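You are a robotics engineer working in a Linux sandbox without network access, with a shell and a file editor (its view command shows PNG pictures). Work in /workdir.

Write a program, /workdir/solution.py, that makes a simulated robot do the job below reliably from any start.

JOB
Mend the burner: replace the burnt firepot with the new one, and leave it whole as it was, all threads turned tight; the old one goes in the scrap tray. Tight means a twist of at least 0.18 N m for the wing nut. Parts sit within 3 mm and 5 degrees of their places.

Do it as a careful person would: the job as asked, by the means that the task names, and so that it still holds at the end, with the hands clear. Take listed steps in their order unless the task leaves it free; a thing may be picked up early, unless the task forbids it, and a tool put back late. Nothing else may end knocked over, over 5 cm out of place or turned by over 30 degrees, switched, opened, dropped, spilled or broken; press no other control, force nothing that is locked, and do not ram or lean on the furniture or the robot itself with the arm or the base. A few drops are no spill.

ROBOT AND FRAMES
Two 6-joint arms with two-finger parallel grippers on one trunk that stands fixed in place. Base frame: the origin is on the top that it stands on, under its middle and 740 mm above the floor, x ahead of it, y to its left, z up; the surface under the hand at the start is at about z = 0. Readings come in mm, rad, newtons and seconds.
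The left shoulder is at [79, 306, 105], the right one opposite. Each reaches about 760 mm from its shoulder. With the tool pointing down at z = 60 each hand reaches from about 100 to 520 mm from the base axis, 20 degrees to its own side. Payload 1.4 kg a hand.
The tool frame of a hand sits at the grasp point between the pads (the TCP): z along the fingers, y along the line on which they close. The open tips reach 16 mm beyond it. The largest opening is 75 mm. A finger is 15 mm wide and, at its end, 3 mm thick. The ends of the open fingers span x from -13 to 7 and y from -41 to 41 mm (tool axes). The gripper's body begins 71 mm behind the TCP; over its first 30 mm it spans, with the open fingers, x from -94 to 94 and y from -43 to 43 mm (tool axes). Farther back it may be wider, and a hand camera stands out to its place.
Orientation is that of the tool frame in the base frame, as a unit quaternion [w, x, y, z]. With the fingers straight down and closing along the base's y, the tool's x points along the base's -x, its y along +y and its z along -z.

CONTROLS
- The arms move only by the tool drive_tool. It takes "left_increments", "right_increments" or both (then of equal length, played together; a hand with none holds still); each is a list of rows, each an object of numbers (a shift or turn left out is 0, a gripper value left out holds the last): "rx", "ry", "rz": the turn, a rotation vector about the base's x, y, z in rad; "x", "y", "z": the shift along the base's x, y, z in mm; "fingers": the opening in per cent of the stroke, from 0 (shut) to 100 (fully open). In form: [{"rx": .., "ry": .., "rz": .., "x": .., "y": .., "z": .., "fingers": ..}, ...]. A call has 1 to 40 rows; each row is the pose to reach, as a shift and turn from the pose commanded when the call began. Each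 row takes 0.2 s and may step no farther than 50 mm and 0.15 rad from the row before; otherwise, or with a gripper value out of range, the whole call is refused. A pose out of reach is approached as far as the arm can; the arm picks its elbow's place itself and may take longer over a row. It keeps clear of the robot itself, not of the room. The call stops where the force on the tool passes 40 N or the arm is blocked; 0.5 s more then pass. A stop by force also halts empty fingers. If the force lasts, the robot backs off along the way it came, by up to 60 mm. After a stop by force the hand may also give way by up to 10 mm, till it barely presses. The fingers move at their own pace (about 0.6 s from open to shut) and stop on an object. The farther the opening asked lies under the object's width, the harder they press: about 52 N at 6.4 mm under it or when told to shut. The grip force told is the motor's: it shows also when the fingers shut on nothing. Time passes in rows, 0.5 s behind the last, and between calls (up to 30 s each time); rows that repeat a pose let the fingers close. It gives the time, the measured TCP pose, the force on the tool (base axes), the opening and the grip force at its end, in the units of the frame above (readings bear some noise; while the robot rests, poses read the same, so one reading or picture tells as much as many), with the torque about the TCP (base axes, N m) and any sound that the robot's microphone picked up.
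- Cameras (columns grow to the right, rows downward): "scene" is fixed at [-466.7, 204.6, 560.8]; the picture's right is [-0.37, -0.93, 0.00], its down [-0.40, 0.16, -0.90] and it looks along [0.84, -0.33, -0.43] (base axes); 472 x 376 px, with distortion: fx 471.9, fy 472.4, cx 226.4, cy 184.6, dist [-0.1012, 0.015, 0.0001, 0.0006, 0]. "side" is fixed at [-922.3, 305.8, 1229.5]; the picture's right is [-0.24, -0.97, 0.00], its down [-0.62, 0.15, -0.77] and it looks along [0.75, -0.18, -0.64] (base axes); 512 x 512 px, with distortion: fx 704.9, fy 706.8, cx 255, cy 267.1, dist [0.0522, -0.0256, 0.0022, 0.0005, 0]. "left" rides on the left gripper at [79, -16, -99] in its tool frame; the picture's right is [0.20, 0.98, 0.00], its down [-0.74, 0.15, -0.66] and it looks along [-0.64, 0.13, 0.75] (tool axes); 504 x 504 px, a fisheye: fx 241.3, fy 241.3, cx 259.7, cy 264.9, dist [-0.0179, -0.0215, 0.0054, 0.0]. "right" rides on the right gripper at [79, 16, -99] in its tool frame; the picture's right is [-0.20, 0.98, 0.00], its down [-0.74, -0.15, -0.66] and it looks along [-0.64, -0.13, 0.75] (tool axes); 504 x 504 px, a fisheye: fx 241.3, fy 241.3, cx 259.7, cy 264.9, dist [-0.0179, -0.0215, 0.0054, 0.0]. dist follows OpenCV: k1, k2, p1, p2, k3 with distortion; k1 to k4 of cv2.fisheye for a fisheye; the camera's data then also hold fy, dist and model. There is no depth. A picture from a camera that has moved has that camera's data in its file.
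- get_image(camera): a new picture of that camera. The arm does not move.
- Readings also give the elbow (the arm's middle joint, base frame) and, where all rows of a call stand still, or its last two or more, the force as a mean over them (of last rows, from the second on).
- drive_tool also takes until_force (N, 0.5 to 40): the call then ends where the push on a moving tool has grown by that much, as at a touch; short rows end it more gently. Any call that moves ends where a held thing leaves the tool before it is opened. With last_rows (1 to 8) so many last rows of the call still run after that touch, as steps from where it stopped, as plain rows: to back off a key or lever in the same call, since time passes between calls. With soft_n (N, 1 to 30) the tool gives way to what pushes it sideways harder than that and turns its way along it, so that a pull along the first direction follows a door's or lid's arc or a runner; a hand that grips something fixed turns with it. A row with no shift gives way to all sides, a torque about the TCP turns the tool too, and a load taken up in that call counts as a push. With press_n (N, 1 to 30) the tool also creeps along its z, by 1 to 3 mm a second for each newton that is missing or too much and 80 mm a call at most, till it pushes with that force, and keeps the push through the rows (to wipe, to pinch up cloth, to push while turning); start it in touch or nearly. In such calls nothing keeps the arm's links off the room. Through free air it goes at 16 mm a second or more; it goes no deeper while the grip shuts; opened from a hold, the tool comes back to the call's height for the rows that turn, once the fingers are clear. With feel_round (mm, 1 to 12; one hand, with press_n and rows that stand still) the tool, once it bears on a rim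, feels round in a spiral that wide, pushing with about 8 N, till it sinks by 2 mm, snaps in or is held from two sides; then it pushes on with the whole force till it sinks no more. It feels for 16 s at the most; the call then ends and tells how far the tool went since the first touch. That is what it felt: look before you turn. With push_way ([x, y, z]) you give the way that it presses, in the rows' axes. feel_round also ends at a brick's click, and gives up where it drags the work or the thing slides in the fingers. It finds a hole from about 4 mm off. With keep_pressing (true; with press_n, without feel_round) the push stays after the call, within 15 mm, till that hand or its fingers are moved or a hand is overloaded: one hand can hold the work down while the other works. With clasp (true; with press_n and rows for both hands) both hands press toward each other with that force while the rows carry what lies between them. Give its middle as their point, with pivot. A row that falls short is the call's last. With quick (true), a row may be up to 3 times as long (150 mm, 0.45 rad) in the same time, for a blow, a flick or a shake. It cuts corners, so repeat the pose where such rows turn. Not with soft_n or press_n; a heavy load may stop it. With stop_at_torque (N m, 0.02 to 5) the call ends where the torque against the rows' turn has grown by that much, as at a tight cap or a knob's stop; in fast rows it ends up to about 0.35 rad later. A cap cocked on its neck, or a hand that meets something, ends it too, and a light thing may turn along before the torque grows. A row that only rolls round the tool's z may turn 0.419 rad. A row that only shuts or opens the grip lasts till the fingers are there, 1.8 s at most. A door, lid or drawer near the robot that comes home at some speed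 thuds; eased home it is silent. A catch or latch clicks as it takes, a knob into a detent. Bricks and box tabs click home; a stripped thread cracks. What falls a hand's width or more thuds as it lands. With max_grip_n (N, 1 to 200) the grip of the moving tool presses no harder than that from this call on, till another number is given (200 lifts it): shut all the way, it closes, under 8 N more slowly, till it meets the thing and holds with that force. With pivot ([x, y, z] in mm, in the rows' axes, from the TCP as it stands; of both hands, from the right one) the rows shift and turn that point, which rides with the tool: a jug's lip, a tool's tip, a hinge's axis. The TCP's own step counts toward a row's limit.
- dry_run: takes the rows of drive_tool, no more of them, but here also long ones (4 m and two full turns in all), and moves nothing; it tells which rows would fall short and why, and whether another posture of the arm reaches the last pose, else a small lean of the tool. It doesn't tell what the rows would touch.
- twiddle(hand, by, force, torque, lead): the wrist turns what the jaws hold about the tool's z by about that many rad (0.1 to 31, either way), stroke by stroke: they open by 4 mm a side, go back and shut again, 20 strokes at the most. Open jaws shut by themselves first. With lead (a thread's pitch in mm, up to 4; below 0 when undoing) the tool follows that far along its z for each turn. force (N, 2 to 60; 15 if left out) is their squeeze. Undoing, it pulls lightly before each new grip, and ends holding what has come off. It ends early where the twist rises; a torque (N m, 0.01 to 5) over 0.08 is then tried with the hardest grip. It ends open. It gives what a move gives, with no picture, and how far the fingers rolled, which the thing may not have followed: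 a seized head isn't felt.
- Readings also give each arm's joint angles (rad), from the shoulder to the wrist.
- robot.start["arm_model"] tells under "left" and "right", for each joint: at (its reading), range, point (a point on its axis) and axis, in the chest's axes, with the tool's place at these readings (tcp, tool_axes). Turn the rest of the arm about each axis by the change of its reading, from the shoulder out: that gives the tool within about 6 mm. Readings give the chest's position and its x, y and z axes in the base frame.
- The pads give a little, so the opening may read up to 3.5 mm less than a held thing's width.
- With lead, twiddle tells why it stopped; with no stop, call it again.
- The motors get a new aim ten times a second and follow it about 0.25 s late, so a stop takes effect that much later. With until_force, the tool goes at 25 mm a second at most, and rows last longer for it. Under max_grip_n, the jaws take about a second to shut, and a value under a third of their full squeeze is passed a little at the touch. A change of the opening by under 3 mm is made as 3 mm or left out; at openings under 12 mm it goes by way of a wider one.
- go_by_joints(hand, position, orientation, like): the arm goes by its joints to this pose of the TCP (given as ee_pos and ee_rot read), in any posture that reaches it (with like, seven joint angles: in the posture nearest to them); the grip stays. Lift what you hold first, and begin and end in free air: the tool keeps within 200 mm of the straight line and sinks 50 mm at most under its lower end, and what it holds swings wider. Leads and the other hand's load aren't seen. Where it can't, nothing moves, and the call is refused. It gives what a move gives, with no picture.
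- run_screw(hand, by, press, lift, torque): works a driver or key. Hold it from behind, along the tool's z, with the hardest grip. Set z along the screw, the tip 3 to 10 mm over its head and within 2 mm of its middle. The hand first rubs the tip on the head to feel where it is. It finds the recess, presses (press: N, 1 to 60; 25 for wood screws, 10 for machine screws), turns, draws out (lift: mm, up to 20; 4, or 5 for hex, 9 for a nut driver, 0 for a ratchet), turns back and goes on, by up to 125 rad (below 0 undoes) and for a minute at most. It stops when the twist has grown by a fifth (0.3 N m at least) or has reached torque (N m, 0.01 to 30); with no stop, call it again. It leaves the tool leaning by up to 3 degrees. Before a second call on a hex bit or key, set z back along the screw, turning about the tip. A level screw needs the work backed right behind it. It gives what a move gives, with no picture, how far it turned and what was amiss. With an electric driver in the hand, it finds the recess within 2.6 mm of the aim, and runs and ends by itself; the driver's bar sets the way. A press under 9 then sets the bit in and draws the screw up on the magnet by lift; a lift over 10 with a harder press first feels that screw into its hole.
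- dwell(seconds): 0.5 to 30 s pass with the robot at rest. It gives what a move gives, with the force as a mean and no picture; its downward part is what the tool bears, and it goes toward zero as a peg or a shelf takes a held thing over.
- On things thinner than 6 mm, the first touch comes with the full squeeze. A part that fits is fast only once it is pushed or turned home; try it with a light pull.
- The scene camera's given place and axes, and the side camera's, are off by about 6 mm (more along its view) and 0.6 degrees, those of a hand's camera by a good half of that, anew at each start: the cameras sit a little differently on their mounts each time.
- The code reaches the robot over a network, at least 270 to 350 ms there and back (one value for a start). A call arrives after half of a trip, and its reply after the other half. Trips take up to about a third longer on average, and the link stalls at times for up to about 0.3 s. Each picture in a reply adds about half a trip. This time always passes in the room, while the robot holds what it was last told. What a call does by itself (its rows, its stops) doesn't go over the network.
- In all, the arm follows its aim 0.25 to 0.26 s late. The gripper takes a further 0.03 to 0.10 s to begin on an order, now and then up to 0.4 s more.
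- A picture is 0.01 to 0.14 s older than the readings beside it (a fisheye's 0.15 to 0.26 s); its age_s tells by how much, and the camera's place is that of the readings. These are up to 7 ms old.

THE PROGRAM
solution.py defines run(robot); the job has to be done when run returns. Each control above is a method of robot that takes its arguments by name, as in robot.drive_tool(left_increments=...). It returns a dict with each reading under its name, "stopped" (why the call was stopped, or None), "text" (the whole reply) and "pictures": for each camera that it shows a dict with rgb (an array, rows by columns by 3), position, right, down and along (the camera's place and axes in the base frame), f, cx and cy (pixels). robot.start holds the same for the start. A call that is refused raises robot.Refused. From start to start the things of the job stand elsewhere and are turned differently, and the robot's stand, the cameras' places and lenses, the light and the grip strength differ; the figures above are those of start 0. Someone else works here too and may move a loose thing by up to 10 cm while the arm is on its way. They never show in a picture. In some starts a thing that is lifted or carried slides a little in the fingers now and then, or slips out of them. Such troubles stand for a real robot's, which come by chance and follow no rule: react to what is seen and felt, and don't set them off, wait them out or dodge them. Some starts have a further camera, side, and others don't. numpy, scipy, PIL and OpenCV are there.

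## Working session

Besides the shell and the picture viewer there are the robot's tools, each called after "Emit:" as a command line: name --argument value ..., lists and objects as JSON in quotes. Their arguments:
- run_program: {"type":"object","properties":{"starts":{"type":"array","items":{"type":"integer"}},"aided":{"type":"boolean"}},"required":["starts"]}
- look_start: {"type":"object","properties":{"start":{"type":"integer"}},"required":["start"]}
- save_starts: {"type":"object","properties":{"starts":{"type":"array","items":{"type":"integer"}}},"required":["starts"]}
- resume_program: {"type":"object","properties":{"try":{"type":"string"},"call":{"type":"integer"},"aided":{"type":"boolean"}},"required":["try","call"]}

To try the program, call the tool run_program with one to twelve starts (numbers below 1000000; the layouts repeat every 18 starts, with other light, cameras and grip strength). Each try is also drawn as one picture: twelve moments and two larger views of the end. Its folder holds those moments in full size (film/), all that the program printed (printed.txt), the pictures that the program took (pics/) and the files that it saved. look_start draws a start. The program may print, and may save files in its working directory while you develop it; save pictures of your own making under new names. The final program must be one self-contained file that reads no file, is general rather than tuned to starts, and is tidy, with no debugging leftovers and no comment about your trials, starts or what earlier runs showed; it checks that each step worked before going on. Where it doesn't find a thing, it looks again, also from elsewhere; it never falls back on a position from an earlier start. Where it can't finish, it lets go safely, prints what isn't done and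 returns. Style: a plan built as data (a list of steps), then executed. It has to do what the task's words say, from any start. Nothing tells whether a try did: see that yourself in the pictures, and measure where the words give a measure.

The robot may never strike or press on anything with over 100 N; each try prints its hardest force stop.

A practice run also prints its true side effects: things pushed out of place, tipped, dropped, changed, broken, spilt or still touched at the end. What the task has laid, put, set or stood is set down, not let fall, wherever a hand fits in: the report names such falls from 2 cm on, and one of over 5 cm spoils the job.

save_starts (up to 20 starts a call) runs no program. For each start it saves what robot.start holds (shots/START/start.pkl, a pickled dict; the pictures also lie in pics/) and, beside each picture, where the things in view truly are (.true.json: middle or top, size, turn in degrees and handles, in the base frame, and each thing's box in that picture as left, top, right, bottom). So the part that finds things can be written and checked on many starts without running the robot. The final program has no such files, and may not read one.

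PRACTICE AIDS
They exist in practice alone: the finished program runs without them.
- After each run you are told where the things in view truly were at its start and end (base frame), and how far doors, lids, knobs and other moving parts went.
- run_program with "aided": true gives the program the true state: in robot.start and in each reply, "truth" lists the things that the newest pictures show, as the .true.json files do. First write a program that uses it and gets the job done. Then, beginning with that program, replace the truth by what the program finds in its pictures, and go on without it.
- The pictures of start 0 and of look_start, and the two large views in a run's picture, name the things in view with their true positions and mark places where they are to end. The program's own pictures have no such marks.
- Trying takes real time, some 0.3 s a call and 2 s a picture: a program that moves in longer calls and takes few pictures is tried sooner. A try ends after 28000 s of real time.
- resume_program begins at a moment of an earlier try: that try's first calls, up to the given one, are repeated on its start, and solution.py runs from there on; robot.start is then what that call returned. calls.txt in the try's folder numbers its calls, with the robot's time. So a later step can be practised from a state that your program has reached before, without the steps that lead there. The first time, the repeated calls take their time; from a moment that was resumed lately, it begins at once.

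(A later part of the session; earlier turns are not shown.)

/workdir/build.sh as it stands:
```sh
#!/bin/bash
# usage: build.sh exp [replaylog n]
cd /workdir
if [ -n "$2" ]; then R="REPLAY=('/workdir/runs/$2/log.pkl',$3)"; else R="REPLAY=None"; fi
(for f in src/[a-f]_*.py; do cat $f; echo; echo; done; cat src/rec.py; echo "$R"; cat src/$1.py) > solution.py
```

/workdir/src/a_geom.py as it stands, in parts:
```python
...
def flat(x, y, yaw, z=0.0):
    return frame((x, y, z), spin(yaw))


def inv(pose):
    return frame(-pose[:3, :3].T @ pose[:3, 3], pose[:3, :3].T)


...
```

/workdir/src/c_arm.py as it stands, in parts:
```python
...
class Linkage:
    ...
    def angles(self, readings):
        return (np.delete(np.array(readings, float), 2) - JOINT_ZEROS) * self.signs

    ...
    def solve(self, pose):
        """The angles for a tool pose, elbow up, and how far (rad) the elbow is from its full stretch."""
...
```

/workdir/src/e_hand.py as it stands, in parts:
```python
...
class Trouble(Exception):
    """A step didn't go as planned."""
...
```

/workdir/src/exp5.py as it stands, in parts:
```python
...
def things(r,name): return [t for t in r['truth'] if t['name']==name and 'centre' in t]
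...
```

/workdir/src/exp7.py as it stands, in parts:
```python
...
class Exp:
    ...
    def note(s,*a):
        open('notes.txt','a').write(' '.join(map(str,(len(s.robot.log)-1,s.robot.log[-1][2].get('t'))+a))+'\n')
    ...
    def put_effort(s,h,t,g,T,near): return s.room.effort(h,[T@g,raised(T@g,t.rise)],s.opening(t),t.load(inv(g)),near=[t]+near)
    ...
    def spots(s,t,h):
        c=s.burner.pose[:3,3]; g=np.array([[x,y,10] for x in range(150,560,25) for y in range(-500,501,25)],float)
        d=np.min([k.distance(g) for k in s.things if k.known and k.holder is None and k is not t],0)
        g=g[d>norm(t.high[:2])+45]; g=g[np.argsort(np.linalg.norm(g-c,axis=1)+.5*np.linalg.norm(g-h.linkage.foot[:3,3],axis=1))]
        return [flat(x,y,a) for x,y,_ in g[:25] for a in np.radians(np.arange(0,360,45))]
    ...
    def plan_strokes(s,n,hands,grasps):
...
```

```bash
cd /workdir && cat src/e_hand.py src/f_room.py
```

```text
# ---------------------------------------------------------------- what is known

class Trouble(Exception):
    """A step didn't go as planned."""


class Belief:
    """A Kalman filter; its users each own a part of the mean."""

    def __init__(self):
        self.mean, self.cover = np.zeros(0), np.zeros((0, 0))

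    def add(self, spread):
        self.mean = np.r_[self.mean, np.zeros(len(spread))]
        self.cover = block_diag(self.cover, np.diag(np.square(spread)))
        return np.arange(len(self.mean))[-len(spread):]

    def loosen(self, part, spread):
        self.cover[part, part] += np.square(spread)

    def fade(self, part, keep, spread):
        """Forget a share of what is known of a part whose own spread is given."""
        self.mean[part] *= keep
        self.cover[part] *= keep
        self.cover[:, part] *= keep
        self.loosen(part, np.multiply(spread, np.sqrt(1 - keep ** 2)))

    def reset(self, part, mean, spread):
        self.fade(part, 0.0, spread)
        self.mean[part] = mean

    def slope(self, pose_at, part):
        """How a pose that depends on this part of the mean changes with it."""
        pose, slope = pose_at(self.mean), np.zeros((6, len(self.mean)))
        for i in part:
            slope[:, i] = apart(pose, pose_at(self.mean + 1e-4 * (np.arange(len(self.mean)) == i))) * 1e4
        return slope

    def surprise(self, slope, off, noise):
        return off @ np.linalg.solve(slope @ self.cover @ slope.T + noise, off)

    def learn(self, slope, off, noise):
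        gain = self.cover @ slope.T @ np.linalg.inv(slope @ self.cover @ slope.T + noise)
        self.mean = self.mean + gain @ off
        self.cover = self.cover - gain @ slope @ self.cover
        self.cover = (self.cover + self.cover.T) / 2


# ---------------------------------------------------------------- one arm, its hand and its camera

FRICTION = np.array([0.0045, 0.0095, 0.0095, 0.005, 0.006, 0.007])
PLAY = np.array([0.8] * 3 + [0.003] * 3)
STROKE = 75.0


def paced(count):
    """Shares of a way for rows that start and end gently; none is longer than 1 / count."""
    steps = np.r_[0.4, 0.75, np.ones(max(count - 2, 0)), 0.65, 0.3] if count > 2 else np.ones(count)
    return np.cumsum(steps) / steps.sum()


class Hand:
    """Moves one arm and keeps an estimate of where its fingers truly are.

    The shared belief holds what sets the true tool apart from the read one: an offset for each joint,
    a fixed step at the tool, and a step that changes with the posture. A second filter follows what sets
    the readings apart from the commands: an error of the remembered command, and each joint's sag."""

    def __init__(self, robot, side, belief):
        self.robot, self.side, self.belief = robot, side, belief
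        self.linkage = Linkage(robot.start, side)
        self.take(robot.start)
        self.command = self.linkage.tool(self.angles)
        self.opening = self.gap
        self.load = None
        self.mount = inv(self.command) @ Picture(robot.start["pictures"][side]).pose
        self.part = belief.add(np.r_[np.radians([1.2, 1, 2, 2.5, 2.5, 4]), 1.2, 1.2, 1.2, [0.004] * 3, PLAY])
        belief.mean[self.part[6]] = -1.5
        self.lag = Belief()
        self.slip, self.sag = self.lag.add([2] * 3 + [0.008] * 3), self.lag.add(0.3 * FRICTION)

    def take(self, reply):
        self.reply = reply
        self.angles = self.linkage.angles(reply[self.side + "_joint angles"])
        self.force = np.array(reply[self.side + "_force"], float)
        self.torque = np.array(reply[self.side + "_ft_torque"], float)
        self.gap = float(reply[self.side + "_finger_gap"])

    def pose_at(self, mean, angles=None):
        errors = mean[self.part]
        angles = self.angles if angles is None else angles
        return nudged(self.linkage.tool(angles + errors[:6]), errors[6:12] + errors[12:])

    @property
    def tool(self):
        return self.pose_at(self.belief.mean)

    def solve(self, pose):
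        """The readings at which the tool truly has this pose, and their distance from the joints' ends."""
        errors = self.belief.mean[self.part]
        angles, stretch = self.linkage.solve(pose @ inv(nudged(np.eye(4), errors[6:12] + errors[12:])))
        angles = angles - errors[:6]
        return angles, min(self.linkage.room(angles), stretch)

    def leaning(self, pose, most=1.0, room=0.04):
        """The pose, leant outward as little as is needed to reach it."""
        about = np.cross(unit((pose[:3, 3] - self.linkage.foot[:3, 3]) * [1, 1, 0]), UP)
        for lean in np.arange(0, most + 0.01, 0.02):
            leant = frame(pose[:3, 3], turn(about * lean) @ pose[:3, :3])
            if self.solve(leant)[1] > room:
                return leant
        return pose

    def balls(self, angles, opening=None, load=None):
        """Middles and radii of the balls that cover arm, fingers and load, at one posture or an array of them."""
        fingers = FINGER_BALLS + [0, (self.gap if opening is None else opening) / 2, 0, 0]
        at_tool = np.vstack([fingers, fingers * [1, -1, 1, 1]] + ([] if load is None else [load]))
        balls = np.vstack([ARM_BALLS, np.c_[np.full(len(at_tool), 6), at_tool]])
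        return self.linkage.balls(angles + self.belief.mean[self.part[:6]], balls), balls[:, 4]

    # -- moving

    def aims(self, goals):
        """Joint aims that lead past these goals by the joints' friction, and the readings expected at the end."""
        sag = self.lag.mean[self.sag]
        last, lead = self.angles, self.linkage.solve(self.command)[0] + sag - self.angles
        lead = np.clip(lead, -1.4 * FRICTION, 1.4 * FRICTION)
        aims = []
        for goal in goals:
            moving, way = np.abs(goal - last) > 0.0012, np.sign(goal - last)
            lead = np.where(moving, way * np.maximum(FRICTION, way * lead * (len(goals) == 1)), lead * 0.5)
            last = np.where(moving, goal, last)
            aims.append(np.clip(last + lead - sag, self.linkage.low + 0.004, self.linkage.high - 0.004))
        return aims, last

    def send(self, poses, opening=None, quick=False, **options):
        """Command these poses, one to a row where the step allows it; tells why the call stopped, or None."""
        rows, last = [], self.command
        for pose in poses:
            step = apart(last, pose)
            count = int(max(norm(step[:3]) / 49, norm(step[3:]) / 0.147) / (3 if quick else 1)) + 1
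            rows += [between(last, pose, (k + 1) / count) for k in range(count)]
            last = pose
        if opening is not None:
            self.opening = opening
        if quick:
            options["quick"] = True
        before = self.angles
        for first in range(0, len(rows), 40):
            increments = []
            for pose in rows[first:first + 40]:
                step = np.r_[pose[:3, 3] - self.command[:3, 3], turn_of(pose[:3, :3] @ self.command[:3, :3].T)]
                increments.append(dict(zip(("x", "y", "z", "rx", "ry", "rz"), map(float, step))))
                if opening is not None:
                    increments[-1]["fingers"] = float(np.clip(100 * opening / STROKE, 0, 100))
            self.take(self.robot.drive_tool(**{self.side + "_increments": increments}, **options))
            self.command = pose
            if self.reply["stopped"]:
                self.command = self.linkage.tool(self.angles - self.lag.mean[self.sag])
                self.lag.loosen(self.slip, [4] * 3 + [0.02] * 3)
                break
        self.belief.fade(self.part[12:], np.exp(-np.abs(self.angles - before) @ [1, 1, 1, 0.5, 0.5, 0.3]), PLAY)
        return self.reply["stopped"]

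    def drive(self, goals, opening=None, free=True, wait=0, **options):
        """Lead the readings along joint goals; in free air, learn from where they end."""
        aims, expected = self.aims(goals)
        stopped = self.send([self.command] * wait + list(self.linkage.tool(np.array(aims))), opening, **options)
        if free and not stopped:
            slope = self.lag.slope(lambda mean: self.linkage.tool(aims[-1] + mean[self.sag]), self.sag)[:, self.sag]
            slope = np.c_[np.linalg.inv(slope), np.eye(6)]
            off, noise = self.angles - expected, np.diag((0.6 * FRICTION) ** 2)
            self.lag.loosen(self.slip, [0.2] * 3 + [0.0005] * 3)
            self.lag.loosen(self.sag, 0.08 * FRICTION)
            if self.lag.surprise(slope, off, noise) > 30:
                self.lag.loosen(self.slip, [2] * 3 + [0.008] * 3)
            self.lag.learn(slope, off, noise)
            self.command = nudged(self.command, self.lag.mean[self.slip])
            self.lag.mean[self.slip] = 0
        return stopped

    def line(self, pose, step=30.0, origin=None):
        """Joint goals along the straight way to a pose."""
        origin = self.tool if origin is None else origin
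        way = apart(origin, pose)
        count = int(max(norm(way[:3]) / step, norm(way[3:]) / 0.11)) + 1
        return [self.solve(between(origin, pose, share))[0] for share in paced(count)]

    def arc(self, origin, goal, step=42.0, swing=0.25):
        """Joint goals along the even turn of all joints from one posture to another."""
        poses = self.linkage.tool(np.linspace(origin, goal, 9))
        steps = np.array([apart(a, b) for a, b in zip(poses, poses[1:])]) * 8
        count = max(np.linalg.norm(steps[:, :3], axis=1).max() / step, np.linalg.norm(steps[:, 3:], axis=1).max() / swing)
        return [origin + (goal - origin) * share for share in paced(int(count) + 1)]

    def reach(self, pose, within=1.0, step=30.0, opening=None, tries=4):
        """Go straight to a pose through free air, and trim till the tool is within so many mm of it."""
        for attempt in range(tries):
            off = apart(self.tool, pose)
            if opening is None and norm(off[:3]) < within and norm(off[3:]) < 0.007 * max(within, 1.3):
                break
            if self.drive(self.line(pose, step), opening):
                raise Trouble("the hand was stopped: %s" % self.reply["stopped"])
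            opening = None
        return norm(apart(self.tool, pose)[:3])

    def grip(self, opening, **options):
        return self.send([self.command] * 2, opening, **options)

    # -- looking

    def frame_picture(self, data):
        """A picture of this hand's camera, tied to the posture and the opening at which it was taken."""
        picture, angles = Picture(data), self.angles
        picture.part = self.part
        picture.pose_at = lambda mean: self.pose_at(mean, angles) @ self.mount
        picture.fingers = finger_shape(self.gap)
        picture.hand = self
        return picture

    def look(self):
        return self.frame_picture(self.robot.get_image(camera=self.side)["pictures"][self.side])

    def find_mount(self, picture):
        """Set the camera's place on the hand from the fingers in its picture."""
        fit = locate(picture, picture.fingers, inv(self.mount), doubt(3.5, 0.2, self.mount[:3, 3]), reach=18)
        if fit.share > 0.6:
            self.mount = inv(fit.pose)
        return fit.share
# ---------------------------------------------------------------- the things and the room between them

def hold(height, yaw, lean):
    """The tool's pose in a thing's frame when its pads meet at this height of the thing."""
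    return frame((0, 0, height), spin(yaw) @ DOWN @ turn([0, lean, 0])) @ frame((0, 0, -PAD))


class Thing:
    """Something that stands on the table, or is carried by a holder: a hand or another thing."""

    def __init__(self, name, shape, belief, holder=None, offset=np.eye(4), margin=0.0):
        self.name, self.shape, self.belief, self.margin = name, shape, belief, margin
        self.part = belief.add([1.0, 1.0, 0.01])
        self.holder, self.offset = holder, offset
        self.found = False
        corners = np.vstack(shape.corners)
        self.low, self.high = corners.min(0), corners.max(0)
        sides = [np.linspace(a, b, int((b - a) / 24) + 2) for a, b in zip(self.low + 2, self.high - 2)]
        self.points = np.array(list(itertools.product(*sides)))

    def pose_at(self, mean):
        return (self.holder.pose_at(mean) if self.holder else flat(*mean[self.part])) @ self.offset

    @property
    def pose(self):
        return self.pose_at(self.belief.mean)

    @property
    def known(self):
        return self.holder.known if isinstance(self.holder, Thing) else self.found or self.holder is not None

    def stands(self, pose, spread=(3, 3, 0.05)):
        """Note that it now stands on the table at about this pose."""
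        self.holder, self.offset, self.found = None, np.eye(4), True
        self.belief.reset(self.part, [pose[0, 3], pose[1, 3], yaw_of(pose)], spread)

    def load(self, offset):
        """Balls that cover it in the tool's frame."""
        return np.c_[carry(offset, self.points), np.full(len(self.points), 3.0)]

    def distance(self, points):
        """About how far these points lie from it."""
        local = carry(inv(self.pose), points).astype(np.float32)
        outside = np.linalg.norm(np.maximum(np.maximum(self.low - local, local - self.high), 0), axis=-1)
        close = outside < 110
        inner = [(local[close] @ planes[:, :3].T + planes[:, 3]).max(-1) for planes in self.shape.solids]
        outside[close] = np.where(outside[close] > 0, np.maximum(np.min(inner, 0), outside[close]), np.min(inner, 0))
        return outside - self.margin


def high_posture(swing, roll=0.0, shoulder=-0.1):
    """The hand well above all things, leaning outward."""
    return np.array([swing, shoulder, -0.55 - shoulder, -0.08, 0.0, roll])


class Room:
    """Finds ways for the arms past the things and past each other."""

    def __init__(self, hands, things):
        self.hands, self.things = hands, things
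        self.random = np.random.default_rng(0)

    def other(self, hand):
        return self.hands[hand is self.hands[0]]

    def rest(self, hand):
        return high_posture(0.15 * np.sign(hand.linkage.foot[1, 3]), shoulder=-0.35)

    def clearance(self, hand, angles, opening=None, load=None, near=None, parked=True):
        """The least gap at each posture. With near, fingers and load may touch the table and these things."""
        middles, radii = hand.balls(angles, opening, load)
        arm = np.arange(len(radii)) < len(ARM_BALLS)
        gaps = np.where(arm | (near is None), middles[..., 2] - radii, np.inf)
        for thing in self.things:
            if thing.known and not isinstance(thing.holder, Hand):
                chosen = (arm if near and thing in near else np.ones_like(arm)) & (np.arange(len(arm)) > 1)
                gaps[..., chosen] = np.minimum(gaps[..., chosen], thing.distance(middles[..., chosen, :]) - radii[chosen])
        other = self.other(hand)
        theirs, sizes = other.balls(self.rest(other) if parked else other.angles)
        far = np.linalg.norm(middles[..., None, :] - theirs[1:len(ARM_BALLS) + 16:2], axis=-1)
        gaps = np.minimum(gaps, (far - sizes[1:len(ARM_BALLS) + 16:2]).min(-1) - radii - 25)
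        own = np.linalg.norm(middles[..., 13:, None, :] - middles[..., None, :4, :], axis=-1) - radii[:4]
        return np.minimum(gaps.min(-1), (own.min(-1) - radii[13:]).min(-1))

    def effort(self, hand, poses, opening, load=None, near=()):
        """How awkward it is to work at these tool poses; infinite where one is out of reach or blocked."""
        postures, room = [], np.inf
        for pose in poses:
            angles, left = hand.solve(pose)
            if left < 0.015:
                return np.inf
            postures.append(angles)
            room = min(room, left)
        gap = self.clearance(hand, np.array(postures), opening, load, near).min()
        return np.inf if gap < -8 else 25 * max(0.1 - room, 0) + (max(22 - gap, 0) / 9) ** 2

    def way(self, hand, goal, parked=True):
        """Postures from here to the goal, joined by even turns of the joints, and the least gap on the way."""
        origin = hand.angles
        load = hand.load.load(hand.load.offset) if hand.load else None
        shares = np.linspace(0, 1, 17)[1:, None]

        def judge(vias):
            ends = np.concatenate([np.tile(origin, (len(vias), 1, 1)), vias, np.tile(goal, (len(vias), 1, 1))], 1)
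            steps = np.diff(ends, axis=1)
            postures = ends[:, :-1, None] + steps[:, :, None] * shares
            gaps = self.clearance(hand, postures, load=load, parked=parked)
            lengths = np.linalg.norm(steps * [350, 350, 300, 220, 150, 80], axis=-1)
            costs = (lengths * (1 + (np.maximum(28 - gaps, 0) / 9) ** 3).mean(-1)).sum(-1)
            best = costs.argmin()
            return vias[best], costs[best], gaps[best].min()

        def lifted(angles, height):
            return hand.solve(hand.leaning(raised(hand.pose_at(hand.belief.mean, angles), height)))[0]

        direct = np.linspace(origin, goal, 4)[1:3]
        seeds = [direct] + [[lifted(origin, a), lifted(goal, b)] for a, b in itertools.product((15, 50, 120), repeat=2)]
        seeds += [[high_posture(q[0], q[5], shoulder) for q in (origin, goal)] for shoulder in (-0.1, -0.5)]
        limits = hand.linkage.low + 0.04, hand.linkage.high - 0.04
        vias, cost, gap = judge(np.clip(seeds, *limits))
        for spread in (0.3, 0.2, 0.2, 0.1, 0.1, 0.05):
            if gap > 20 or cost < 1.15 * norm((goal - origin) * [350, 350, 300, 220, 150, 80]):
                break
            tries = vias + self.random.normal(0, spread, (40, 2, 6)) * self.random.random((40, 2, 1)) * [1, 1, 1, 1, 0.6, 2]
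            tries[0] = vias
            vias, cost, gap = judge(np.clip(tries, *limits))
        return ([] if np.abs(vias - direct).max() < 0.03 else list(vias)) + [goal], gap

    def travel(self, hand, goal, opening=None, parked=True):
        """Move a hand to a posture, after the other one has gone to its rest."""
        other = self.other(hand)
        if parked and np.abs(other.angles - self.rest(other)).max() > 0.08:
            self.travel(other, self.rest(other), parked=False)
        if opening is not None and abs(opening - hand.opening) > 1:
            hand.grip(opening)
        postures, gap = self.way(hand, goal, parked)
        ends = self.clearance(hand, np.array([hand.angles, goal]), parked=parked,
                              load=hand.load.load(hand.load.offset) if hand.load else None)
        if gap < min(0, ends.min()) - 6:
            raise Trouble("there is no free way for the %s arm" % hand.side)
        pace = (26.0, 0.14) if hand.load else (42.0, 0.25)
        goals = [g for a, b in zip([hand.angles] + postures, postures) for g in hand.arc(a, b, *pace)]
        stopped = hand.drive(goals, quick=hand.load is None)
        if stopped:
            raise Trouble("the %s arm was stopped: %s" % (hand.side, stopped))
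```

```bash
cd /workdir && cat src/exp7.py src/rec.py
```

```text
np.set_printoptions(precision=1,suppress=True,linewidth=170)
def tr(r,name): return [t for t in r.get('truth',[]) if t['name']==name and 'centre' in t]
def run(robot):
    robot=Recorder(robot,REPLAY)
    try: Exp(robot).go()
    except Trouble as e: print('TROUBLE',e)
    finally: robot.save()
class Exp:
    def __init__(s,robot):
        s.robot=robot; s.belief=B=Belief(); s.hands=[Hand(robot,k,B) for k in ('left','right')]; s.lines=[]
        s.burner=Thing('burner base',base_shape(),B)
        s.old=Thing('burnt firepot',pot_shape(),B,s.burner,frame((0,0,22)))
        s.bar=Thing('baffle bar',bar_shape(),B,s.burner,frame((0,0,82)))
        s.nuts=[Thing('wing nut',nut_shape(),B,s.burner,frame((x,0,87))) for x in (-68,68)]
        s.new=Thing('new firepot',pot_shape(),B); s.tray=Thing('scrap tray',tray_shape(),B); s.leaf=Thing('leaflet',leaflet_shape(),B,margin=10)
        s.stand=Thing('stand',stand_shape(),B); s.stand.stands(np.eye(4))
        s.shard=Thing('white tile shard',Shape().solid(block(63,33,0,17)),B)
        s.things=[s.burner,s.old,s.bar,*s.nuts,s.new,s.tray,s.leaf,s.stand,s.shard]
        s.room=Room(s.hands,s.things)
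        for t,k in ((s.old,(40,54,45)),(s.new,(40,54,45)),(s.bar,(10,28,20)),(s.nuts[0],(8.3,14,18)),(s.nuts[1],(8.3,14,18))): t.gz,t.width,t.rise=k
        for t in (s.burner,s.new,s.tray,s.leaf,s.shard): s.truly(t,robot.start)
    def note(s,*a):
        open('notes.txt','a').write(' '.join(map(str,(len(s.robot.log)-1,s.robot.log[-1][2].get('t'))+a))+'\n')
    def true_pose(s,t,r=None):
        r=r or s.robot.log[-1][2]; c=tr(r,t.name)
        if not c: return None
        c=min(c,key=lambda k:norm(np.array(k['centre'])-t.pose[:3,3]))
        T=flat(c['centre'][0],c['centre'][1],np.radians(c['yaw']),c['foot_top_z'][0])
        return T@frame((0,-15,0)) if t is s.burner else T
    def truly(s,t,r=None):
        T=s.true_pose(t,r)
        if T is not None and (not t.found or norm(T[:2,3]-t.pose[:2,3])>12): s.note('placed by truth',t.name,T[:3,3]); t.stands(T,(2,2,.03))
    def tell(s,t):
        c=tr(s.robot.log[-1][2],t.name); c=min(c,key=lambda k:norm(np.array(k['centre'])-t.pose[:3,3])) if c else {}
        return t.name,c.get('centre'),c.get('yaw'),c.get('tilt'),c.get('foot_top_z'),'est',t.pose[:3,3],round(np.degrees(yaw_of(t.pose)),1)
    def observe(s,p,t):
        B=s.belief; shape=Shape().add(t.shape); cam=p.pose_at(B.mean)
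        screens=[(p.fingers,inv(p.hand.mount),1.5)]
        for k in s.things:
            if k.holder is t and k in (s.old,s.new): shape.add(pot_shape(False),k.offset)
            elif k.holder is t and k is s.bar: shape.add(k.shape,k.offset)
            elif k is not t and k.known and k not in (s.stand,s.shard): screens.append((k.shape,inv(cam)@k.pose,1.0))
        view=lambda m: inv(p.pose_at(m))@t.pose_at(m)
        B.loosen(t.part,[.2,.2,.002])
        guess=view(B.mean); slope=B.slope(view,np.r_[p.part,t.part]); cover=slope@B.cover@slope.T; sp=np.sqrt(np.diag(cover))
        mid=(0,0,t.high[2]*.7); loose=4*cover+doubt(1.5,.6,mid)
        fits=[locate(p,shape,nudged(guess,[0,0,0,0,0,y]),loose,screens,reach=int(np.clip(6+4*sp[:3].max(),8,70))) for y in ([0] if sp[5]<.03 else np.radians([0,-4,4,-8,8,-12,12]))]
        f=max(fits,key=lambda f:f.merit); off=apart(guess,f.pose); ok=f.share>.45 and f.count>(50 if t is s.burner else 15)
        if ok: B.learn(slope,off,4*f.cover+doubt(.1,.05,mid))
        s.note('see',t.name,ok,round(f.share,2),round(f.count),off*[1,1,1,57,57,57]); return ok
    def sight(s,h,t):
        p=h.look()
        if t is not s.burner and t.holder is None: s.truly(t)
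        if t is s.burner: s.truly(t)
        s.observe(p,t if t.holder is None else t.holder)
        if h.load: s.note('held',*s.tell(h.load))
    def state(s,h,tag):
        T=inv(s.burner.pose)@h.tool
        s.note(tag,h.reply['stopped'],T[:3,3],round(np.degrees(yaw_of(T@frame(axes=DOWN))),1),'F',h.force,'Tz',h.torque[2],'gap',h.gap,[l for l in h.reply['text'].split('\n') if 'sound' in l or 'hear' in l or 'microph' in l])
    def grasps(s,t,most): return [(abs(l)*3,hold(t.gz,y,l)) for y in (0,np.pi) for l in np.radians([0,8,-8,16,-16,24,-24,35,-35,45,-45,55,-55]) if abs(l)<=most]
    def opening(s,t): return min(75,t.width+26)
    def near(s,t): return [t]+([s.burner]+[k for k in s.things if k.holder is s.burner] if t.holder is s.burner else [])
    def pick_effort(s,h,t,g): return s.room.effort(h,[t.pose@g,raised(t.pose@g,t.rise)],s.opening(t),near=s.near(t))
    def put_effort(s,h,t,g,T,near): return s.room.effort(h,[T@g,raised(T@g,t.rise)],s.opening(t),t.load(inv(g)),near=[t]+near)
    def above(s,h,pose,up): return h.solve(h.leaning(raised(pose,up)))[0]
    def pick(s,h,t,g):
        for k in range(3):
            s.room.travel(h,s.above(h,t.pose@g,t.rise+25),s.opening(t)); was=t.pose; s.sight(h,t)
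            if norm(was[:3,3]-t.pose[:3,3])<10: break
        h.reach(raised(t.pose@g,t.rise),2); s.sight(h,t)
        h.reach(t.pose@g,1,15); s.sight(h,t); h.reach(t.pose@g,1); h.grip(0); s.state(h,'shut')
        t.offset=inv(h.tool)@t.pose; t.offset[1,3]=0; t.holder=h; h.load=t
        h.drive(h.line(raised(h.tool,t.rise),10),free=False); s.state(h,'lifted'); h.look(); s.note(*s.tell(t))
        h.drive(h.line(h.leaning(raised(h.tool,25)),15))
    def put(s,h,t,target,support,stops=(8,)):
        goal=lambda: target()@inv(t.offset)
        s.room.travel(h,s.above(h,goal(),t.rise+25))
        s.sight(h,support) if support else h.look()
        for z in stops:
            h.reach(raised(goal(),z),.7,15)
            if support: s.sight(h,support); h.reach(raised(goal(),z),.7)
        s.state(h,'over')
        for z in sorted({stops[-1]-8,0,-3},reverse=True):
            h.drive(h.line(raised(goal(),z),5),free=False); s.state(h,'down %d'%z)
            if h.tool[2,3]-goal()[2,3]-z>6: break
        h.look(); s.note('set',*s.tell(t))
        if h.tool[2,3]-goal()[2,3]>4: raise Trouble('stuck')
        h.drive(h.line(raised(h.tool,.3)),free=False)
        T=t.pose; h.grip(s.opening(t)); h.load=None
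        if support: t.holder=support; t.offset=inv(support.pose)@target()
        else: t.stands(T,(1.5,1.5,.1))
        h.reach(raised(h.tool,t.rise),3,15); h.look(); s.note('left',*s.tell(t))
        h.reach(h.leaning(raised(h.tool,25)),5); s.sight(h,t)
    def spots(s,t,h):
        c=s.burner.pose[:3,3]; g=np.array([[x,y,10] for x in range(150,560,25) for y in range(-500,501,25)],float)
        d=np.min([k.distance(g) for k in s.things if k.known and k.holder is None and k is not t],0)
        g=g[d>norm(t.high[:2])+45]; g=g[np.argsort(np.linalg.norm(g-c,axis=1)+.5*np.linalg.norm(g-h.linkage.foot[:3,3],axis=1))]
        return [flat(x,y,a) for x,y,_ in g[:25] for a in np.radians(np.arange(0,360,45))]
    def park(s,h,t):
        g=inv(t.offset); opts=[(s.put_effort(h,t,g,T,[])+i*.01+abs(h.solve(T@g)[0][5]-h.angles[5])*.3,i,T) for i,T in enumerate(s.spots(t,h))]
        e,_,T=min(opts); s.note('park',e,T[:3,3]); s.put(h,t,lambda:T,None); s.tour(h,t)
    def tour(s,h,t):
        for roll,d,z in ((-1.6,0,90),(1.6,20,110),(0,40,70)):
            for lean in (0,.15,.3):
                P=t.pose; b=np.arctan2(*(P[:3,3]-h.linkage.foot[:3,3])[1::-1])
                G=frame((P[0,3],P[1,3],t.high[2]+z),spin(b+roll)@DOWN)@frame((-d,0,0)); G=h.leaning(G)
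            if s.room.effort(h,[G],75)<5: s.room.travel(h,h.solve(G)[0],75); s.sight(h,t)
    def move(s,t,targets,support,near,stops,most=.45,relay=True):
        opts=[]
        for h in s.hands:
            for c,g in s.grasps(t,most if support is s.burner or t.holder is s.burner else 1):
                e=s.pick_effort(h,t,g)
                if e<np.inf: opts+=[(c+e+s.put_effort(h,t,g,support.pose@T,near)+(h is not s.last),len(opts)+i,h,g,T) for i,T in enumerate(targets)]
        e,_,h,g,T=min(opts) if opts else (np.inf,)*5
        s.note('move',t.name,e)
        if e==np.inf: raise Trouble('needs a relay')
        s.last=h; s.pick(h,t,g); s.put(h,t,lambda:support.pose@T,support,stops)
    def at(s,n,z,yaw,g): return s.burner.pose@flat(n.x,0,yaw,z)@g
    def sweep(s,h,n,g,z0,z1,a,b,count): return [h.solve(s.at(n,z0+(z1-z0)*k,a+(b-a)*k,g))[0] for k in paced(count)]
    def plan_strokes(s,n,hands,grasps):
        opts=[]
        for h in hands:
            b=np.arctan2(*(s.at(n,0,0,np.eye(4))[:3,3]-h.linkage.foot[:3,3])[1::-1])-yaw_of(s.burner.pose)
            for c,g in grasps:
                for d in (0,-.2,.2,-.35,.35):
                    lo=b+d-np.pi/2-yaw_of(g@frame(axes=DOWN))
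                    e=s.room.effort(h,[s.at(n,z,lo+a,g) for a in np.linspace(0,np.pi,9) for z in (87,101)],55,near=s.things[:5])
                    opts.append((e+c+abs(d)+(h is not s.last),len(opts),h,g,lo))
        e,_,h,g,lo=min(opts); s.note('strokes',e,h.side,np.degrees(tilt_of(g@frame(axes=DOWN))),lo); s.last=h
        if e==np.inf: raise Trouble('cannot turn')
        return h,g,lo
    def undo(s,n):
        n.x=n.offset[0,3]; n.grasps=[(abs(l)*12,hold(n.gz,0,l)) for l in np.radians([0,-4,4,-8,8,-12,12,-16,16])]
        h,g,lo=s.plan_strokes(n,s.hands,n.grasps)
        s.room.travel(h,s.above(h,s.at(n,87,lo+np.pi/2,g),60),55); s.sight(h,s.burner)
        s.room.travel(h,s.above(h,s.at(n,87,lo+np.pi,g),45),55); s.sight(h,s.burner)
        h,g,lo=s.plan_strokes(n,[h],n.grasps)
        a=lo+(-lo)%np.pi; z=87.; total=0
        s.room.travel(h,s.above(h,s.at(n,87,a,g),40)); s.sight(h,s.burner); h.reach(s.at(n,z+14,a,g),1.5); s.sight(h,s.burner)
        for k in range(20):
            h.reach(s.at(n,z,a,g),1.2,10,tries=2)
            if k%3==0: s.sight(h,s.burner); h.reach(s.at(n,z,a,g),1.2,10,tries=1); s.note(*s.tell(n))
            d=lo+np.pi-a; total+=d; z1=87+total/2/np.pi
            h.drive(s.sweep(h,n,g,z,z1,a,lo+np.pi,int(d/(.1 if k==0 else .3))+1)+s.sweep(h,n,g,z1,z1+8,lo+np.pi,lo+np.pi,2),0,free=False,wait=1,quick=True); z=z1
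            rise=h.tool[2,3]-s.at(n,z,lo+np.pi,g)[2,3]; s.state(h,'stroke %d %.0f rise %.1f'%(k,np.degrees(total),rise))
            if rise>4.5: break
            h.drive(s.sweep(h,n,g,z+3,z+3,lo+np.pi,lo,9)+s.sweep(h,n,g,z+3,z,lo,lo,1),55,wait=1,quick=True); a=lo
        n.total=total; n.holder=h; n.offset=inv(g); h.load=n
        h.drive(h.line(h.leaning(raised(h.tool,25)),10)); h.look(); s.note(*s.tell(n)); s.park(h,n)
    def screw(s,n,limit):
        h,g,lo=s.plan_strokes(n,[s.last],n.grasps); hi=lo+np.pi
        gs=[g,frame(axes=spin(np.pi))@g]; k=int(np.argmin([s.pick_effort(h,n,x) for x in gs])); s.pick(h,n,gs[k])
        if k: n.offset=n.offset@frame(axes=spin(np.pi))
        g1=inv(n.offset); s.note('offset',apart(g,g1)*[1,1,1,57,57,57])
        s.room.travel(h,s.above(h,s.at(n,95,hi,g1),30)); s.sight(h,s.burner)
        h.reach(s.at(n,103,hi,g1),1); s.sight(h,s.burner); h.reach(s.at(n,98,hi,g1),.6); s.sight(h,s.burner); h.reach(s.at(n,98,hi,g1),.6)
        for z in (95,93,90): h.drive(s.sweep(h,n,g1,z,z,hi,hi,1),free=False); s.state(h,'onto %d'%z); s.note(*s.tell(n))
        h.drive(s.sweep(h,n,g1,90,89.5,hi,lo,22),free=False); s.state(h,'first'); s.note(*s.tell(n))
        h.drive(s.sweep(h,n,g1,93,101,lo,lo,2),free=False); rise=h.tool[2,3]-s.at(n,93,lo,g1)[2,3]; s.state(h,'pull rise %.1f'%rise)
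        if rise>4.5: raise Trouble('not engaged')
        h.load=None; n.holder=s.burner; n.offset=frame((n.x,0,90)); z=93; total=np.pi
        for k in range(1,18):
            h.drive(s.sweep(h,n,g,z+3,z+3,lo,hi,9)+s.sweep(h,n,g,z+3,z,hi,hi,1),55,wait=1,quick=True)
            if k%3==1: s.sight(h,s.burner); s.note(*s.tell(n))
            h.reach(s.at(n,z,hi,g),1.2,10,tries=2); z1=max(87,z-.5)
            if k<10:
                h.drive(s.sweep(h,n,g,z,z1,hi,lo,11),0,free=False,wait=1,quick=True); s.state(h,'stroke %d'%k)
            else:
                h.grip(0); a=hi; done=False
                while a>lo+.01:
                    b=max(lo,a-(np.radians(2) if abs(h.torque[2])>.14 and a<hi else np.radians(10)))
                    h.drive(s.sweep(h,n,g,z1,z1,a,b,2),free=False); a=b; s.state(h,'slow %d %.0f'%(k,np.degrees(hi-a))); 
                    if abs(h.torque[2])>.14: s.note(*s.tell(n))
                    if abs(h.torque[2])>limit or h.reply['stopped']: done=True; break
                if done: break
            z=z1
        h.grip(50); s.state(h,'open'); h.reach(raised(h.tool,20),3); s.sight(h,s.burner); s.note(*s.tell(n)); h.reach(h.leaning(raised(h.tool,20)),5)
        n.offset=frame((n.x,0,87))
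    def go(s):
        R=s.room; s.last=None
        for h in s.hands: s.note('mount',h.find_mount(h.frame_picture(s.robot.start['pictures'][h.side])))
        for h in s.hands: R.travel(h,R.rest(h),parked=False); h.look(); s.note(*s.tell(s.leaf))
        c=s.burner.pose[:3,3]; h=min(s.hands,key=lambda h:norm(h.linkage.foot[:3,3]-c)); b=np.arctan2(*(c-h.linkage.foot[:3,3])[1::-1])
        for roll in (1.9,-1.9): R.travel(h,high_posture(b,roll)); s.sight(h,s.burner)
        for n in s.nuts: s.undo(n)
        e,_,h,g=min((c+s.pick_effort(s.last,s.bar,g),i,s.last,g) for i,(c,g) in enumerate(s.grasps(s.bar,.3)))
        s.pick(h,s.bar,g); s.park(h,s.bar); s.tour(h,s.burner)
        s.move(s.old,[flat(0,0,a,4) for a in np.radians([0,180,20,200,-20,160])],s.tray,[s.tray],(25,8))
        s.tour(s.last,s.tray); s.tour(h,s.burner); s.tour(s.last,s.new)
        mounted=[s.burner,s.new]
        s.move(s.new,[flat(0,0,a,22) for a in (0,np.pi)],s.burner,mounted,(45,34))
        s.move(s.bar,[flat(0,0,a,82) for a in (0,np.pi)],s.burner,mounted,(25,17))
        key=int(abs(s.robot.start['left_ee_pos'][0])*10)%3
        for n,l in zip(s.nuts,[(.3,.6),(.45,1.0),(.25,2.)][key]): s.note('limit',l); s.screw(n,l)
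        R.travel(s.last,R.rest(s.last)); print('done')
import pickle as _pk, time as _tm
class Recorder:
    """Development only: keeps every call and reply; can first play back an earlier log."""
    def __init__(self, robot, replay=None):
        self.robot=robot; self.Refused=robot.Refused if robot else ValueError; self.old=[]
        if replay:
            self.old=_pk.load(open(replay[0],'rb'))[:replay[1]+1]
        self.start=self.old[0][2] if replay else robot.start
        self.log=[('start',{},self.start)]
    def __getattr__(self,name):
        def call(**k):
            i=len(self.log)
            if i<len(self.old):
                assert self.old[i][0]==name,(i,name,self.old[i][0])
                self.log.append(self.old[i]); return self.old[i][2]
            if self.robot is None: raise SystemExit('end of log')
            r=getattr(self.robot,name)(**k); self.log.append((name,k,r)); return r
        return call
    @property
    def live(self): return len(self.log)>=len(self.old)
    def save(self):
        if self.robot is not None: _pk.dump(self.log,open('log.pkl','wb'))
```

```bash
cd /workdir && cat fake.py && cat dev.py && cat show_truth.py && cat shots/9/pics/000_scene.true.json 2>/dev/null | head -60; ls shots/9 shots/9/pics
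```

```text
"""A kinematic stand-in for the robot, to catch plain bugs and check planning without the simulator."""
import pickle,json,sys,time,numpy as np,os
class Fake:
    class Refused(Exception): pass
    def __init__(s,n,G):
        s.G=G; s.start=pickle.load(open(f'/workdir/shots/{n}/start.pkl','rb')); th=[]
        for c in ('scene','side','left','right'):
            for t in json.load(open(f'/workdir/shots/{n}/pics/000_{c}.true.json'))['things']:
                t={k:v for k,v in t.items() if k!='box'}
                if t not in th: th.append(t)
        s.start['truth']=th; s.state={k:v for k,v in s.start.items() if k not in('pictures','truth')}
        s.L={h:G['Linkage'](s.start,h) for h in('left','right')}; s.cmd={h:s.L[h].tool(s.L[h].angles(s.start[h+'_joint angles'])) for h in s.L}
    def get_image(s,camera): return {'pictures':{camera:s.start['pictures'][camera]}}
    def drive_tool(s,**k):
        G=s.G
        for h in s.L:
            rows=k.get(h+'_increments')
            if not rows: continue
            last=T0=s.cmd[h]; L=s.L[h]; q=L.angles(s.state[h+'_joint angles']); F=G['FRICTION']
            assert 1<=len(rows)<=40
            for w in rows:
                T=G['frame'](T0[:3,3]+[w['x'],w['y'],w['z']],G['turn']([w['rx'],w['ry'],w['rz']])@T0[:3,:3]); d=G['apart'](last,T); m=3 if k.get('quick') else 1
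                assert np.linalg.norm(d[:3])<=50*m and np.linalg.norm(d[3:])<=.15*m,d
                a,st=L.solve(T); last=T
                if L.room(a)<-1e-3 or st<-.12: print('out of reach',h,L.room(a),st)
                q=np.clip(q,a-F,a+F)
                if 'fingers' in w: s.state[h+'_finger_gap']=max(w['fingers']*.75,13.5)
            s.cmd[h]=T; s.state[h+'_joint angles']=list(np.insert(q/L.signs+G['JOINT_ZEROS'],2,0)); s.state['t']=round(s.state['t']+len(rows)*.2+.85,1)
        s.state['stopped']=None
        return dict(s.state)
if __name__=='__main__':
    G={}; exec(compile(open('/workdir/solution.py').read(),'solution.py','exec'),G)
    os.makedirs('/tmp/fake',exist_ok=True); os.chdir('/tmp/fake')
    G['Exp'].observe=lambda *a:True
    for n in map(int,sys.argv[1:]):
        open('notes.txt','w'); t=time.time(); r=Fake(n,G); G['run'](r)
        print(n,round(time.time()-t),[' '.join(x[:5] for x in l.split()[2:6]) for l in open('notes.txt') if l.split()[2] in('strokes','move')])
import numpy as np, cv2, json, pickle, glob, sys, time, os
np.set_printoptions(precision=2,suppress=True,linewidth=170)
def load(*names):
    g=globals()
    for n in names: exec(compile(open(f'/workdir/src/{n}.py').read(),n,'exec'),g)
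from scipy.optimize import least_squares
load('a_geom')
def getpic(path):
    d=json.load(open(path[:-4]+'.json')); d['rgb']=cv2.imread(path)[:,:,::-1]
    return Picture(d)
def crop(pic,x,y,w,h,k=3,gam=0.7):
    im=pic.rgb[:,:,::-1]
    im=cv2.copyMakeBorder(im,300,300,300,300,cv2.BORDER_CONSTANT)[y+300:y+h+300,x+300:x+w+300]
    im=(255*(im/255.)**gam).astype(np.uint8)
    return cv2.resize(im,None,fx=k,fy=k,interpolation=cv2.INTER_CUBIC)
def dots(im,uv,x,y,k,col=(0,255,0),r=1):
    for u,v in uv:
        if abs(u)<3000 and abs(v)<3000: cv2.circle(im,(int(round(((u-x+.5)*k-.5)*16)),int(round(((v-y+.5)*k-.5)*16))),int(r*16),col,-1,cv2.LINE_AA,4)
    return im
def overlay(pic,items,w=260,h=190,k=3,at=None,r=1):
    """items: list of (shape, pose in camera frame)"""
    uvs=[pic.pixels(carry(T,s.showing(inv(T)[:3,3])[:,:3])) for s,T in items]
    c=(uvs[0].max(0)+uvs[0].min(0))/2 if at is None else at
    x,y=int(np.clip(c[0],0,504)-w/2),int(np.clip(c[1],0,504)-h/2)
    im=crop(pic,x,y,w,h,k)
    for uv,col in zip(uvs,[(0,255,0),(255,0,255),(255,255,0),(0,0,255),(255,0,0)]*3): dots(im,uv,x,y,k,col,r)
    return im
def grid(ims,n,path='/workdir/pics/z.png'):
    ims=list(ims)
    while len(ims)%n: ims.append(np.zeros_like(ims[0]))
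    cv2.imwrite(path,np.vstack([np.hstack(ims[i:i+n]) for i in range(0,len(ims),n)]))
load('b_fit')
def bundle(build,x0,items,free=None,iters=6,spreads=(1.5,1.2,1,1,.8,.8),verbose=True):
    """items: list of [pic, pose, screens, key]; build(params dict,key)->Shape with stable edge order"""
    P=dict(x0); names=free or list(P)
    for it in range(iters):
        H=np.zeros((len(names),)*2); g=np.zeros(len(names)); cache={}
        for item in items:
            pic,T,scr,key=item[:4]
            if key not in cache:
                s=build(P,key); D=[]
                for n in names:
                    Q=dict(P);Q[n]+=1e-2; s2=build(Q,key)
                    from scipy.spatial import cKDTree
                    _,j=cKDTree(s2.edges[:,:3]).query(s.edges[:,:3])
                    d=(s2.edges[j,:3]-s.edges[:,:3])/1e-2; d[np.linalg.norm(d,axis=1)>5]=0
                    D.append(d)
                cache[key]=(s,np.stack(D,-1),cKDTree(s.edges[:,:3]))
            s,D,tree=cache[key]
            cov=item[4] if len(item)>4 else doubt(20,10)
            g0=item[5] if len(item)>5 else T
            f=settle(pic,s,T,g0,cov,scr,spreads=(spreads[it],)*3); T=item[1]=f.pose
            pts,uv,nr,w=outline(pic,s,T,scr)
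            off,tr=nearest_edges(pic,uv,nr,spreads[it]); h=w*tr/(tr+.15)
            J=np.einsum('ni,nij->nj',nr,slopes(pic,T,pts))
            Jp=np.einsum('nj,njk->nk',J[:,:3],D[tree.query(pts)[1]])
            A=J.T@(J*h[:,None])+np.linalg.inv(cov); Bm=J.T@(Jp*h[:,None])
            H+=Jp.T@(Jp*h[:,None])-Bm.T@np.linalg.solve(A,Bm)
            g+=Jp.T@(h*off)-Bm.T@np.linalg.solve(A,J.T@(h*off)-np.linalg.inv(cov)@apart(g0,T))
        d=np.linalg.solve(H+np.eye(len(names))*2,g)
        for n,v in zip(names,d): P[n]+=v
    if verbose: print({n:(round(float(P[n]),2),round(float(e),2)) for n,e in zip(names,np.sqrt(np.diag(np.linalg.inv(H+1e-3*np.eye(len(names))))))})
    return P
def tool_of(r,h):
    q=r[h+'_ee_rot']; return frame(r[h+'_ee_pos'],Rotation.from_quat(list(q[1:])+list(q[:1])).as_matrix())
load('c_arm','d_models')
def whole():
    return base_shape().add(pot_shape(False),frame((0,0,22))).add(bar_shape(),frame((0,0,82)))
def truth(r,name):
    t=[t for t in r['truth'] if t['name']==name and 'centre' in t][0]
    return flat(t['centre'][0],t['centre'][1],np.radians(t['yaw']))
import json,pickle
for s in range(17):
    d=pickle.load(open(f'shots/{s}/start.pkl','rb'))
    print('==',s,list(d['pictures'].keys()) if 'pictures' in d else [k for k in d if isinstance(d[k],dict)], d['left_ee_pos'],d['right_ee_pos'],d['chest position'])
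    seen={}
    for c in ['scene','side','left','right']:
        try: t=json.load(open(f'shots/{s}/pics/000_{c}.true.json'))
        except: continue
        for th in t['things']:
            key=(th['name'],str(th.get('centre')))
            seen.setdefault(key,(th,[]))[1].append(c+('' if 'box' in th else '-'))
    for k,(th,cs) in seen.items():
        if 'centre' in th: print('  ',th['name'],th['centre'],th['size'],th['yaw'],th['foot_top_z'],cs)
    p=d['pictures']['scene']; print('   scene',p['position'],p['along'],p['f'],p['rgb'].shape)
{"time_s": 0.0, "things": [{"name": "burner base", "centre": [268.0, -122.0, 48.0], "size": [180.0, 134.0, 95.0], "yaw": -96.0, "tilt": 0, "foot_top_z": [0.0, 95.0], "box": [216, 188, 306, 258]}, {"name": "new firepot", "centre": [499.0, -327.0, 30.0], "size": [90.0, 54.0, 60.0], "yaw": 51.0, "tilt": 0, "foot_top_z": [0.0, 60.0], "box": [91, 197, 126, 240]}, {"name": "baffle bar", "centre": [253.0, -120.0, 92.0], "size": [164.0, 28.0, 20.0], "yaw": -96.0, "tilt": 0, "foot_top_z": [82.0, 102.0], "box": [232, 181, 290, 216]}, {"name": "wing nut", "centre": [260.0, -52.0, 98.0], "size": [38.0, 15.0, 22.0], "yaw": -96.0, "tilt": 0, "foot_top_z": [87.0, 109.0], "box": [274, 196, 288, 211]}, {"name": "wing nut", "centre": [246.0, -188.0, 98.0], "size": [38.0, 15.0, 22.0], "yaw": -96.0, "tilt": 0, "foot_top_z": [87.0, 109.0], "box": [235, 172, 246, 185]}, {"name": "burnt firepot", "centre": [253.0, -120.0, 52.0], "size": [90.0, 54.0, 60.0], "yaw": -96.0, "tilt": 0, "foot_top_z": [22.0, 82.0], "box": [238, 192, 281, 223]}, {"name": "scrap tray", "top": [300.0, -335.0, 4.0], "size": [124.0, 94.0], "yaw": -76.0}, {"name": "scrap tray", "centre": [300.0, -335.0, 11.0], "size": [130.0, 100.0, 22.0], "yaw": -76.0, "tilt": 0, "foot_top_z": [0.0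, 22.0], "box": [151, 180, 214, 215]}, {"name": "white tile shard", "centre": [680.0, 250.0, 9.0], "size": [63.0, 33.0, 17.0], "yaw": 179.0, "tilt": 0, "foot_top_z": [0.0, 17.0]}, {"name": "leaflet", "centre": [709.0, -159.0, 133.0], "size": [420.0, 193.0, 265.0], "yaw": -96.0, "tilt": 0, "foot_top_z": [0.0, 265.0], "box": [-24, 151, 156, 386]}]}shots/9:
pics
start.pkl

shots/9/pics:
000_left.json
000_left.png
000_left.true.json
000_right.json
000_right.png
000_right.true.json
000_scene.json
000_scene.png
000_scene.true.json
000_side.json
000_side.png
000_side.true.json
```

View /workdir/start0/pics/000_scene.png

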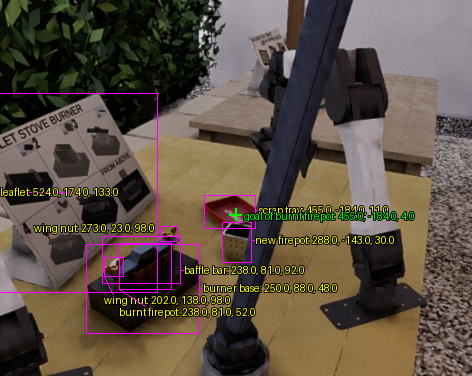

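```bash
cd /workdir && python - <<'E'
import re
s=open('src/exp7.py').read()
s=s.replace("near=s.things[:5])","near=s.things[:6])")
s=s.replace("""        return [flat(x,y,a) for x,y,_ in g[:25] for a in np.radians(np.arange(0,360,45))]""","""        return [flat(x,y,a) for x,y,_ in g[:160:2] for a in np.radians(np.arange(0,360,45))]""")
s=s.replace("""        g=inv(t.offset); opts=[(s.put_effort(h,t,g,T,[])+i*.01+abs(h.solve(T@g)[0][5]-h.angles[5])*.3,i,T) for i,T in enumerate(s.spots(t,h))]
        e,_,T=min(opts); s.note('park',e,T[:3,3]);""","""        g=inv(t.offset); opts=[]
        for i,T in enumerate(s.spots(t,h)):
            opts.append((s.put_effort(h,t,g,T,[])+i*.004+abs(h.solve(T@g)[0][5]-h.angles[5])*.3,i,T))
            if min(opts)[0]<i*.004: break
        e,_,T=min(opts); s.note('park',e,T[:3,3]); t.by=h
        if e==np.inf: raise Trouble('no spot')
        """.rstrip(' ')+"       ")
s=s.replace("h,g,lo=s.plan_strokes(n,[s.last],n.grasps); hi","h,g,lo=s.plan_strokes(n,[n.by],n.grasps); hi")
open('src/exp7.py','w').write(s)
E
sed -n '/def park/,/def tour/p' src/exp7.py; ./build.sh exp7 && timeout 560 python fake.py 0 3 5 7 8 9 12 13 14 15 16 2>&1 | grep -v 'out of reach' | cut -c1-250
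```

```text
    def park(s,h,t):
        g=inv(t.offset); opts=[]
        for i,T in enumerate(s.spots(t,h)):
            opts.append((s.put_effort(h,t,g,T,[])+i*.004+abs(h.solve(T@g)[0][5]-h.angles[5])*.3,i,T))
            if min(opts)[0]<i*.004: break
        e,_,T=min(opts); s.note('park',e,T[:3,3]); t.by=h
        if e==np.inf: raise Trouble('no spot')
        s.put(h,t,lambda:T,None); s.tour(h,t)
    def tour(s,h,t):
TROUBLE not engaged
0 21 ['strok 1.0 left 0.0', 'strok 0.0 left 0.0', 'strok 0.0 left 0.0', 'strok 0.0 left 0.0', 'move burnt firep 1.418', 'move new firep 0.418', 'move baffl bar 1.0', 'strok 0.0 left 0.0']
TROUBLE not engaged
3 20 ['strok 1.0 left 0.0', 'strok 0.0 left 0.0', 'strok 1.0 right 0.0', 'strok 0.0 right 0.0', 'move burnt firep 0.0', 'move new firep 0.0', 'move baffl bar 0.0', 'strok 1.0 left 0.0']
TROUBLE not engaged
5 20 ['strok 1.0 right 0.0', 'strok 0.0 right 0.0', 'strok 2.103 right 4.000', 'strok 2.103 right 4.000', 'move burnt firep 0.0', 'move new firep 0.0', 'move baffl bar 0.0', 'strok 0.0 right 0.0']
TROUBLE not engaged
7 26 ['strok 1.0 left 0.0', 'strok 0.0 left 0.0', 'strok 0.0 left 0.0', 'strok 0.0 left 0.0', 'move burnt firep 1.837', 'move new firep 0.418', 'move baffl bar 1.0', 'strok 0.0 left 0.0']
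TROUBLE not engaged
8 21 ['strok 1.0 left 0.0', 'strok 0.0 left 0.0', 'strok 1.0 right 0.0', 'strok 0.0 right 0.0', 'move burnt firep 1.011', 'move new firep 1.418', 'move baffl bar 1.0', 'strok 1.0 left 0.0']
TROUBLE not engaged
9 17 ['strok 1.0 right 0.0', 'strok 0.0 right 0.0', 'strok 0.0 right 0.0', 'strok 0.0 right 0.0', 'move burnt firep 0.0', 'move new firep 0.418', 'move baffl bar 0.0', 'strok 0.0 right 0.0']
TROUBLE not engaged
12 16 ['strok 1.0 right 0.0', 'strok 0.0 right 0.0', 'strok 0.0 right 0.0', 'strok 0.0 right 0.0', 'move burnt firep 1.256', 'move new firep 0.0', 'move baffl bar 0.0', 'strok 0.0 right 0.0']
TROUBLE no spot
13 9 ['strok 1.0 left 0.0', 'strok 0.0 left 0.0', 'strok 0.837 left 4.000', 'strok 0.837 left 4.000']
TROUBLE not engaged
14 18 ['strok 1.169 left 0.0', 'strok 0.169 left 0.0', 'strok 1.0 right 0.0', 'strok 0.0 right 0.0', 'move burnt firep 0.418', 'move new firep 0.418', 'move baffl bar 0.0', 'strok 1.169 left 0.0']
TROUBLE not engaged
15 19 ['strok 1.0 left 0.0', 'strok 0.0 left 0.0', 'strok 0.0 left 0.0', 'strok 0.0 left 0.0', 'move burnt firep 1.418', 'move new firep 0.418', 'move baffl bar 1.0', 'strok 0.0 left 0.0']
TROUBLE not engaged
16 16 ['strok 1.0 right 0.0', 'strok 0.0 right 0.0', 'strok 0.0 right 0.0', 'strok 0.0 right 0.0', 'move burnt firep 0.0', 'move new firep 0.0', 'move baffl bar 0.0', 'strok 0.0 right 0.0']
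```

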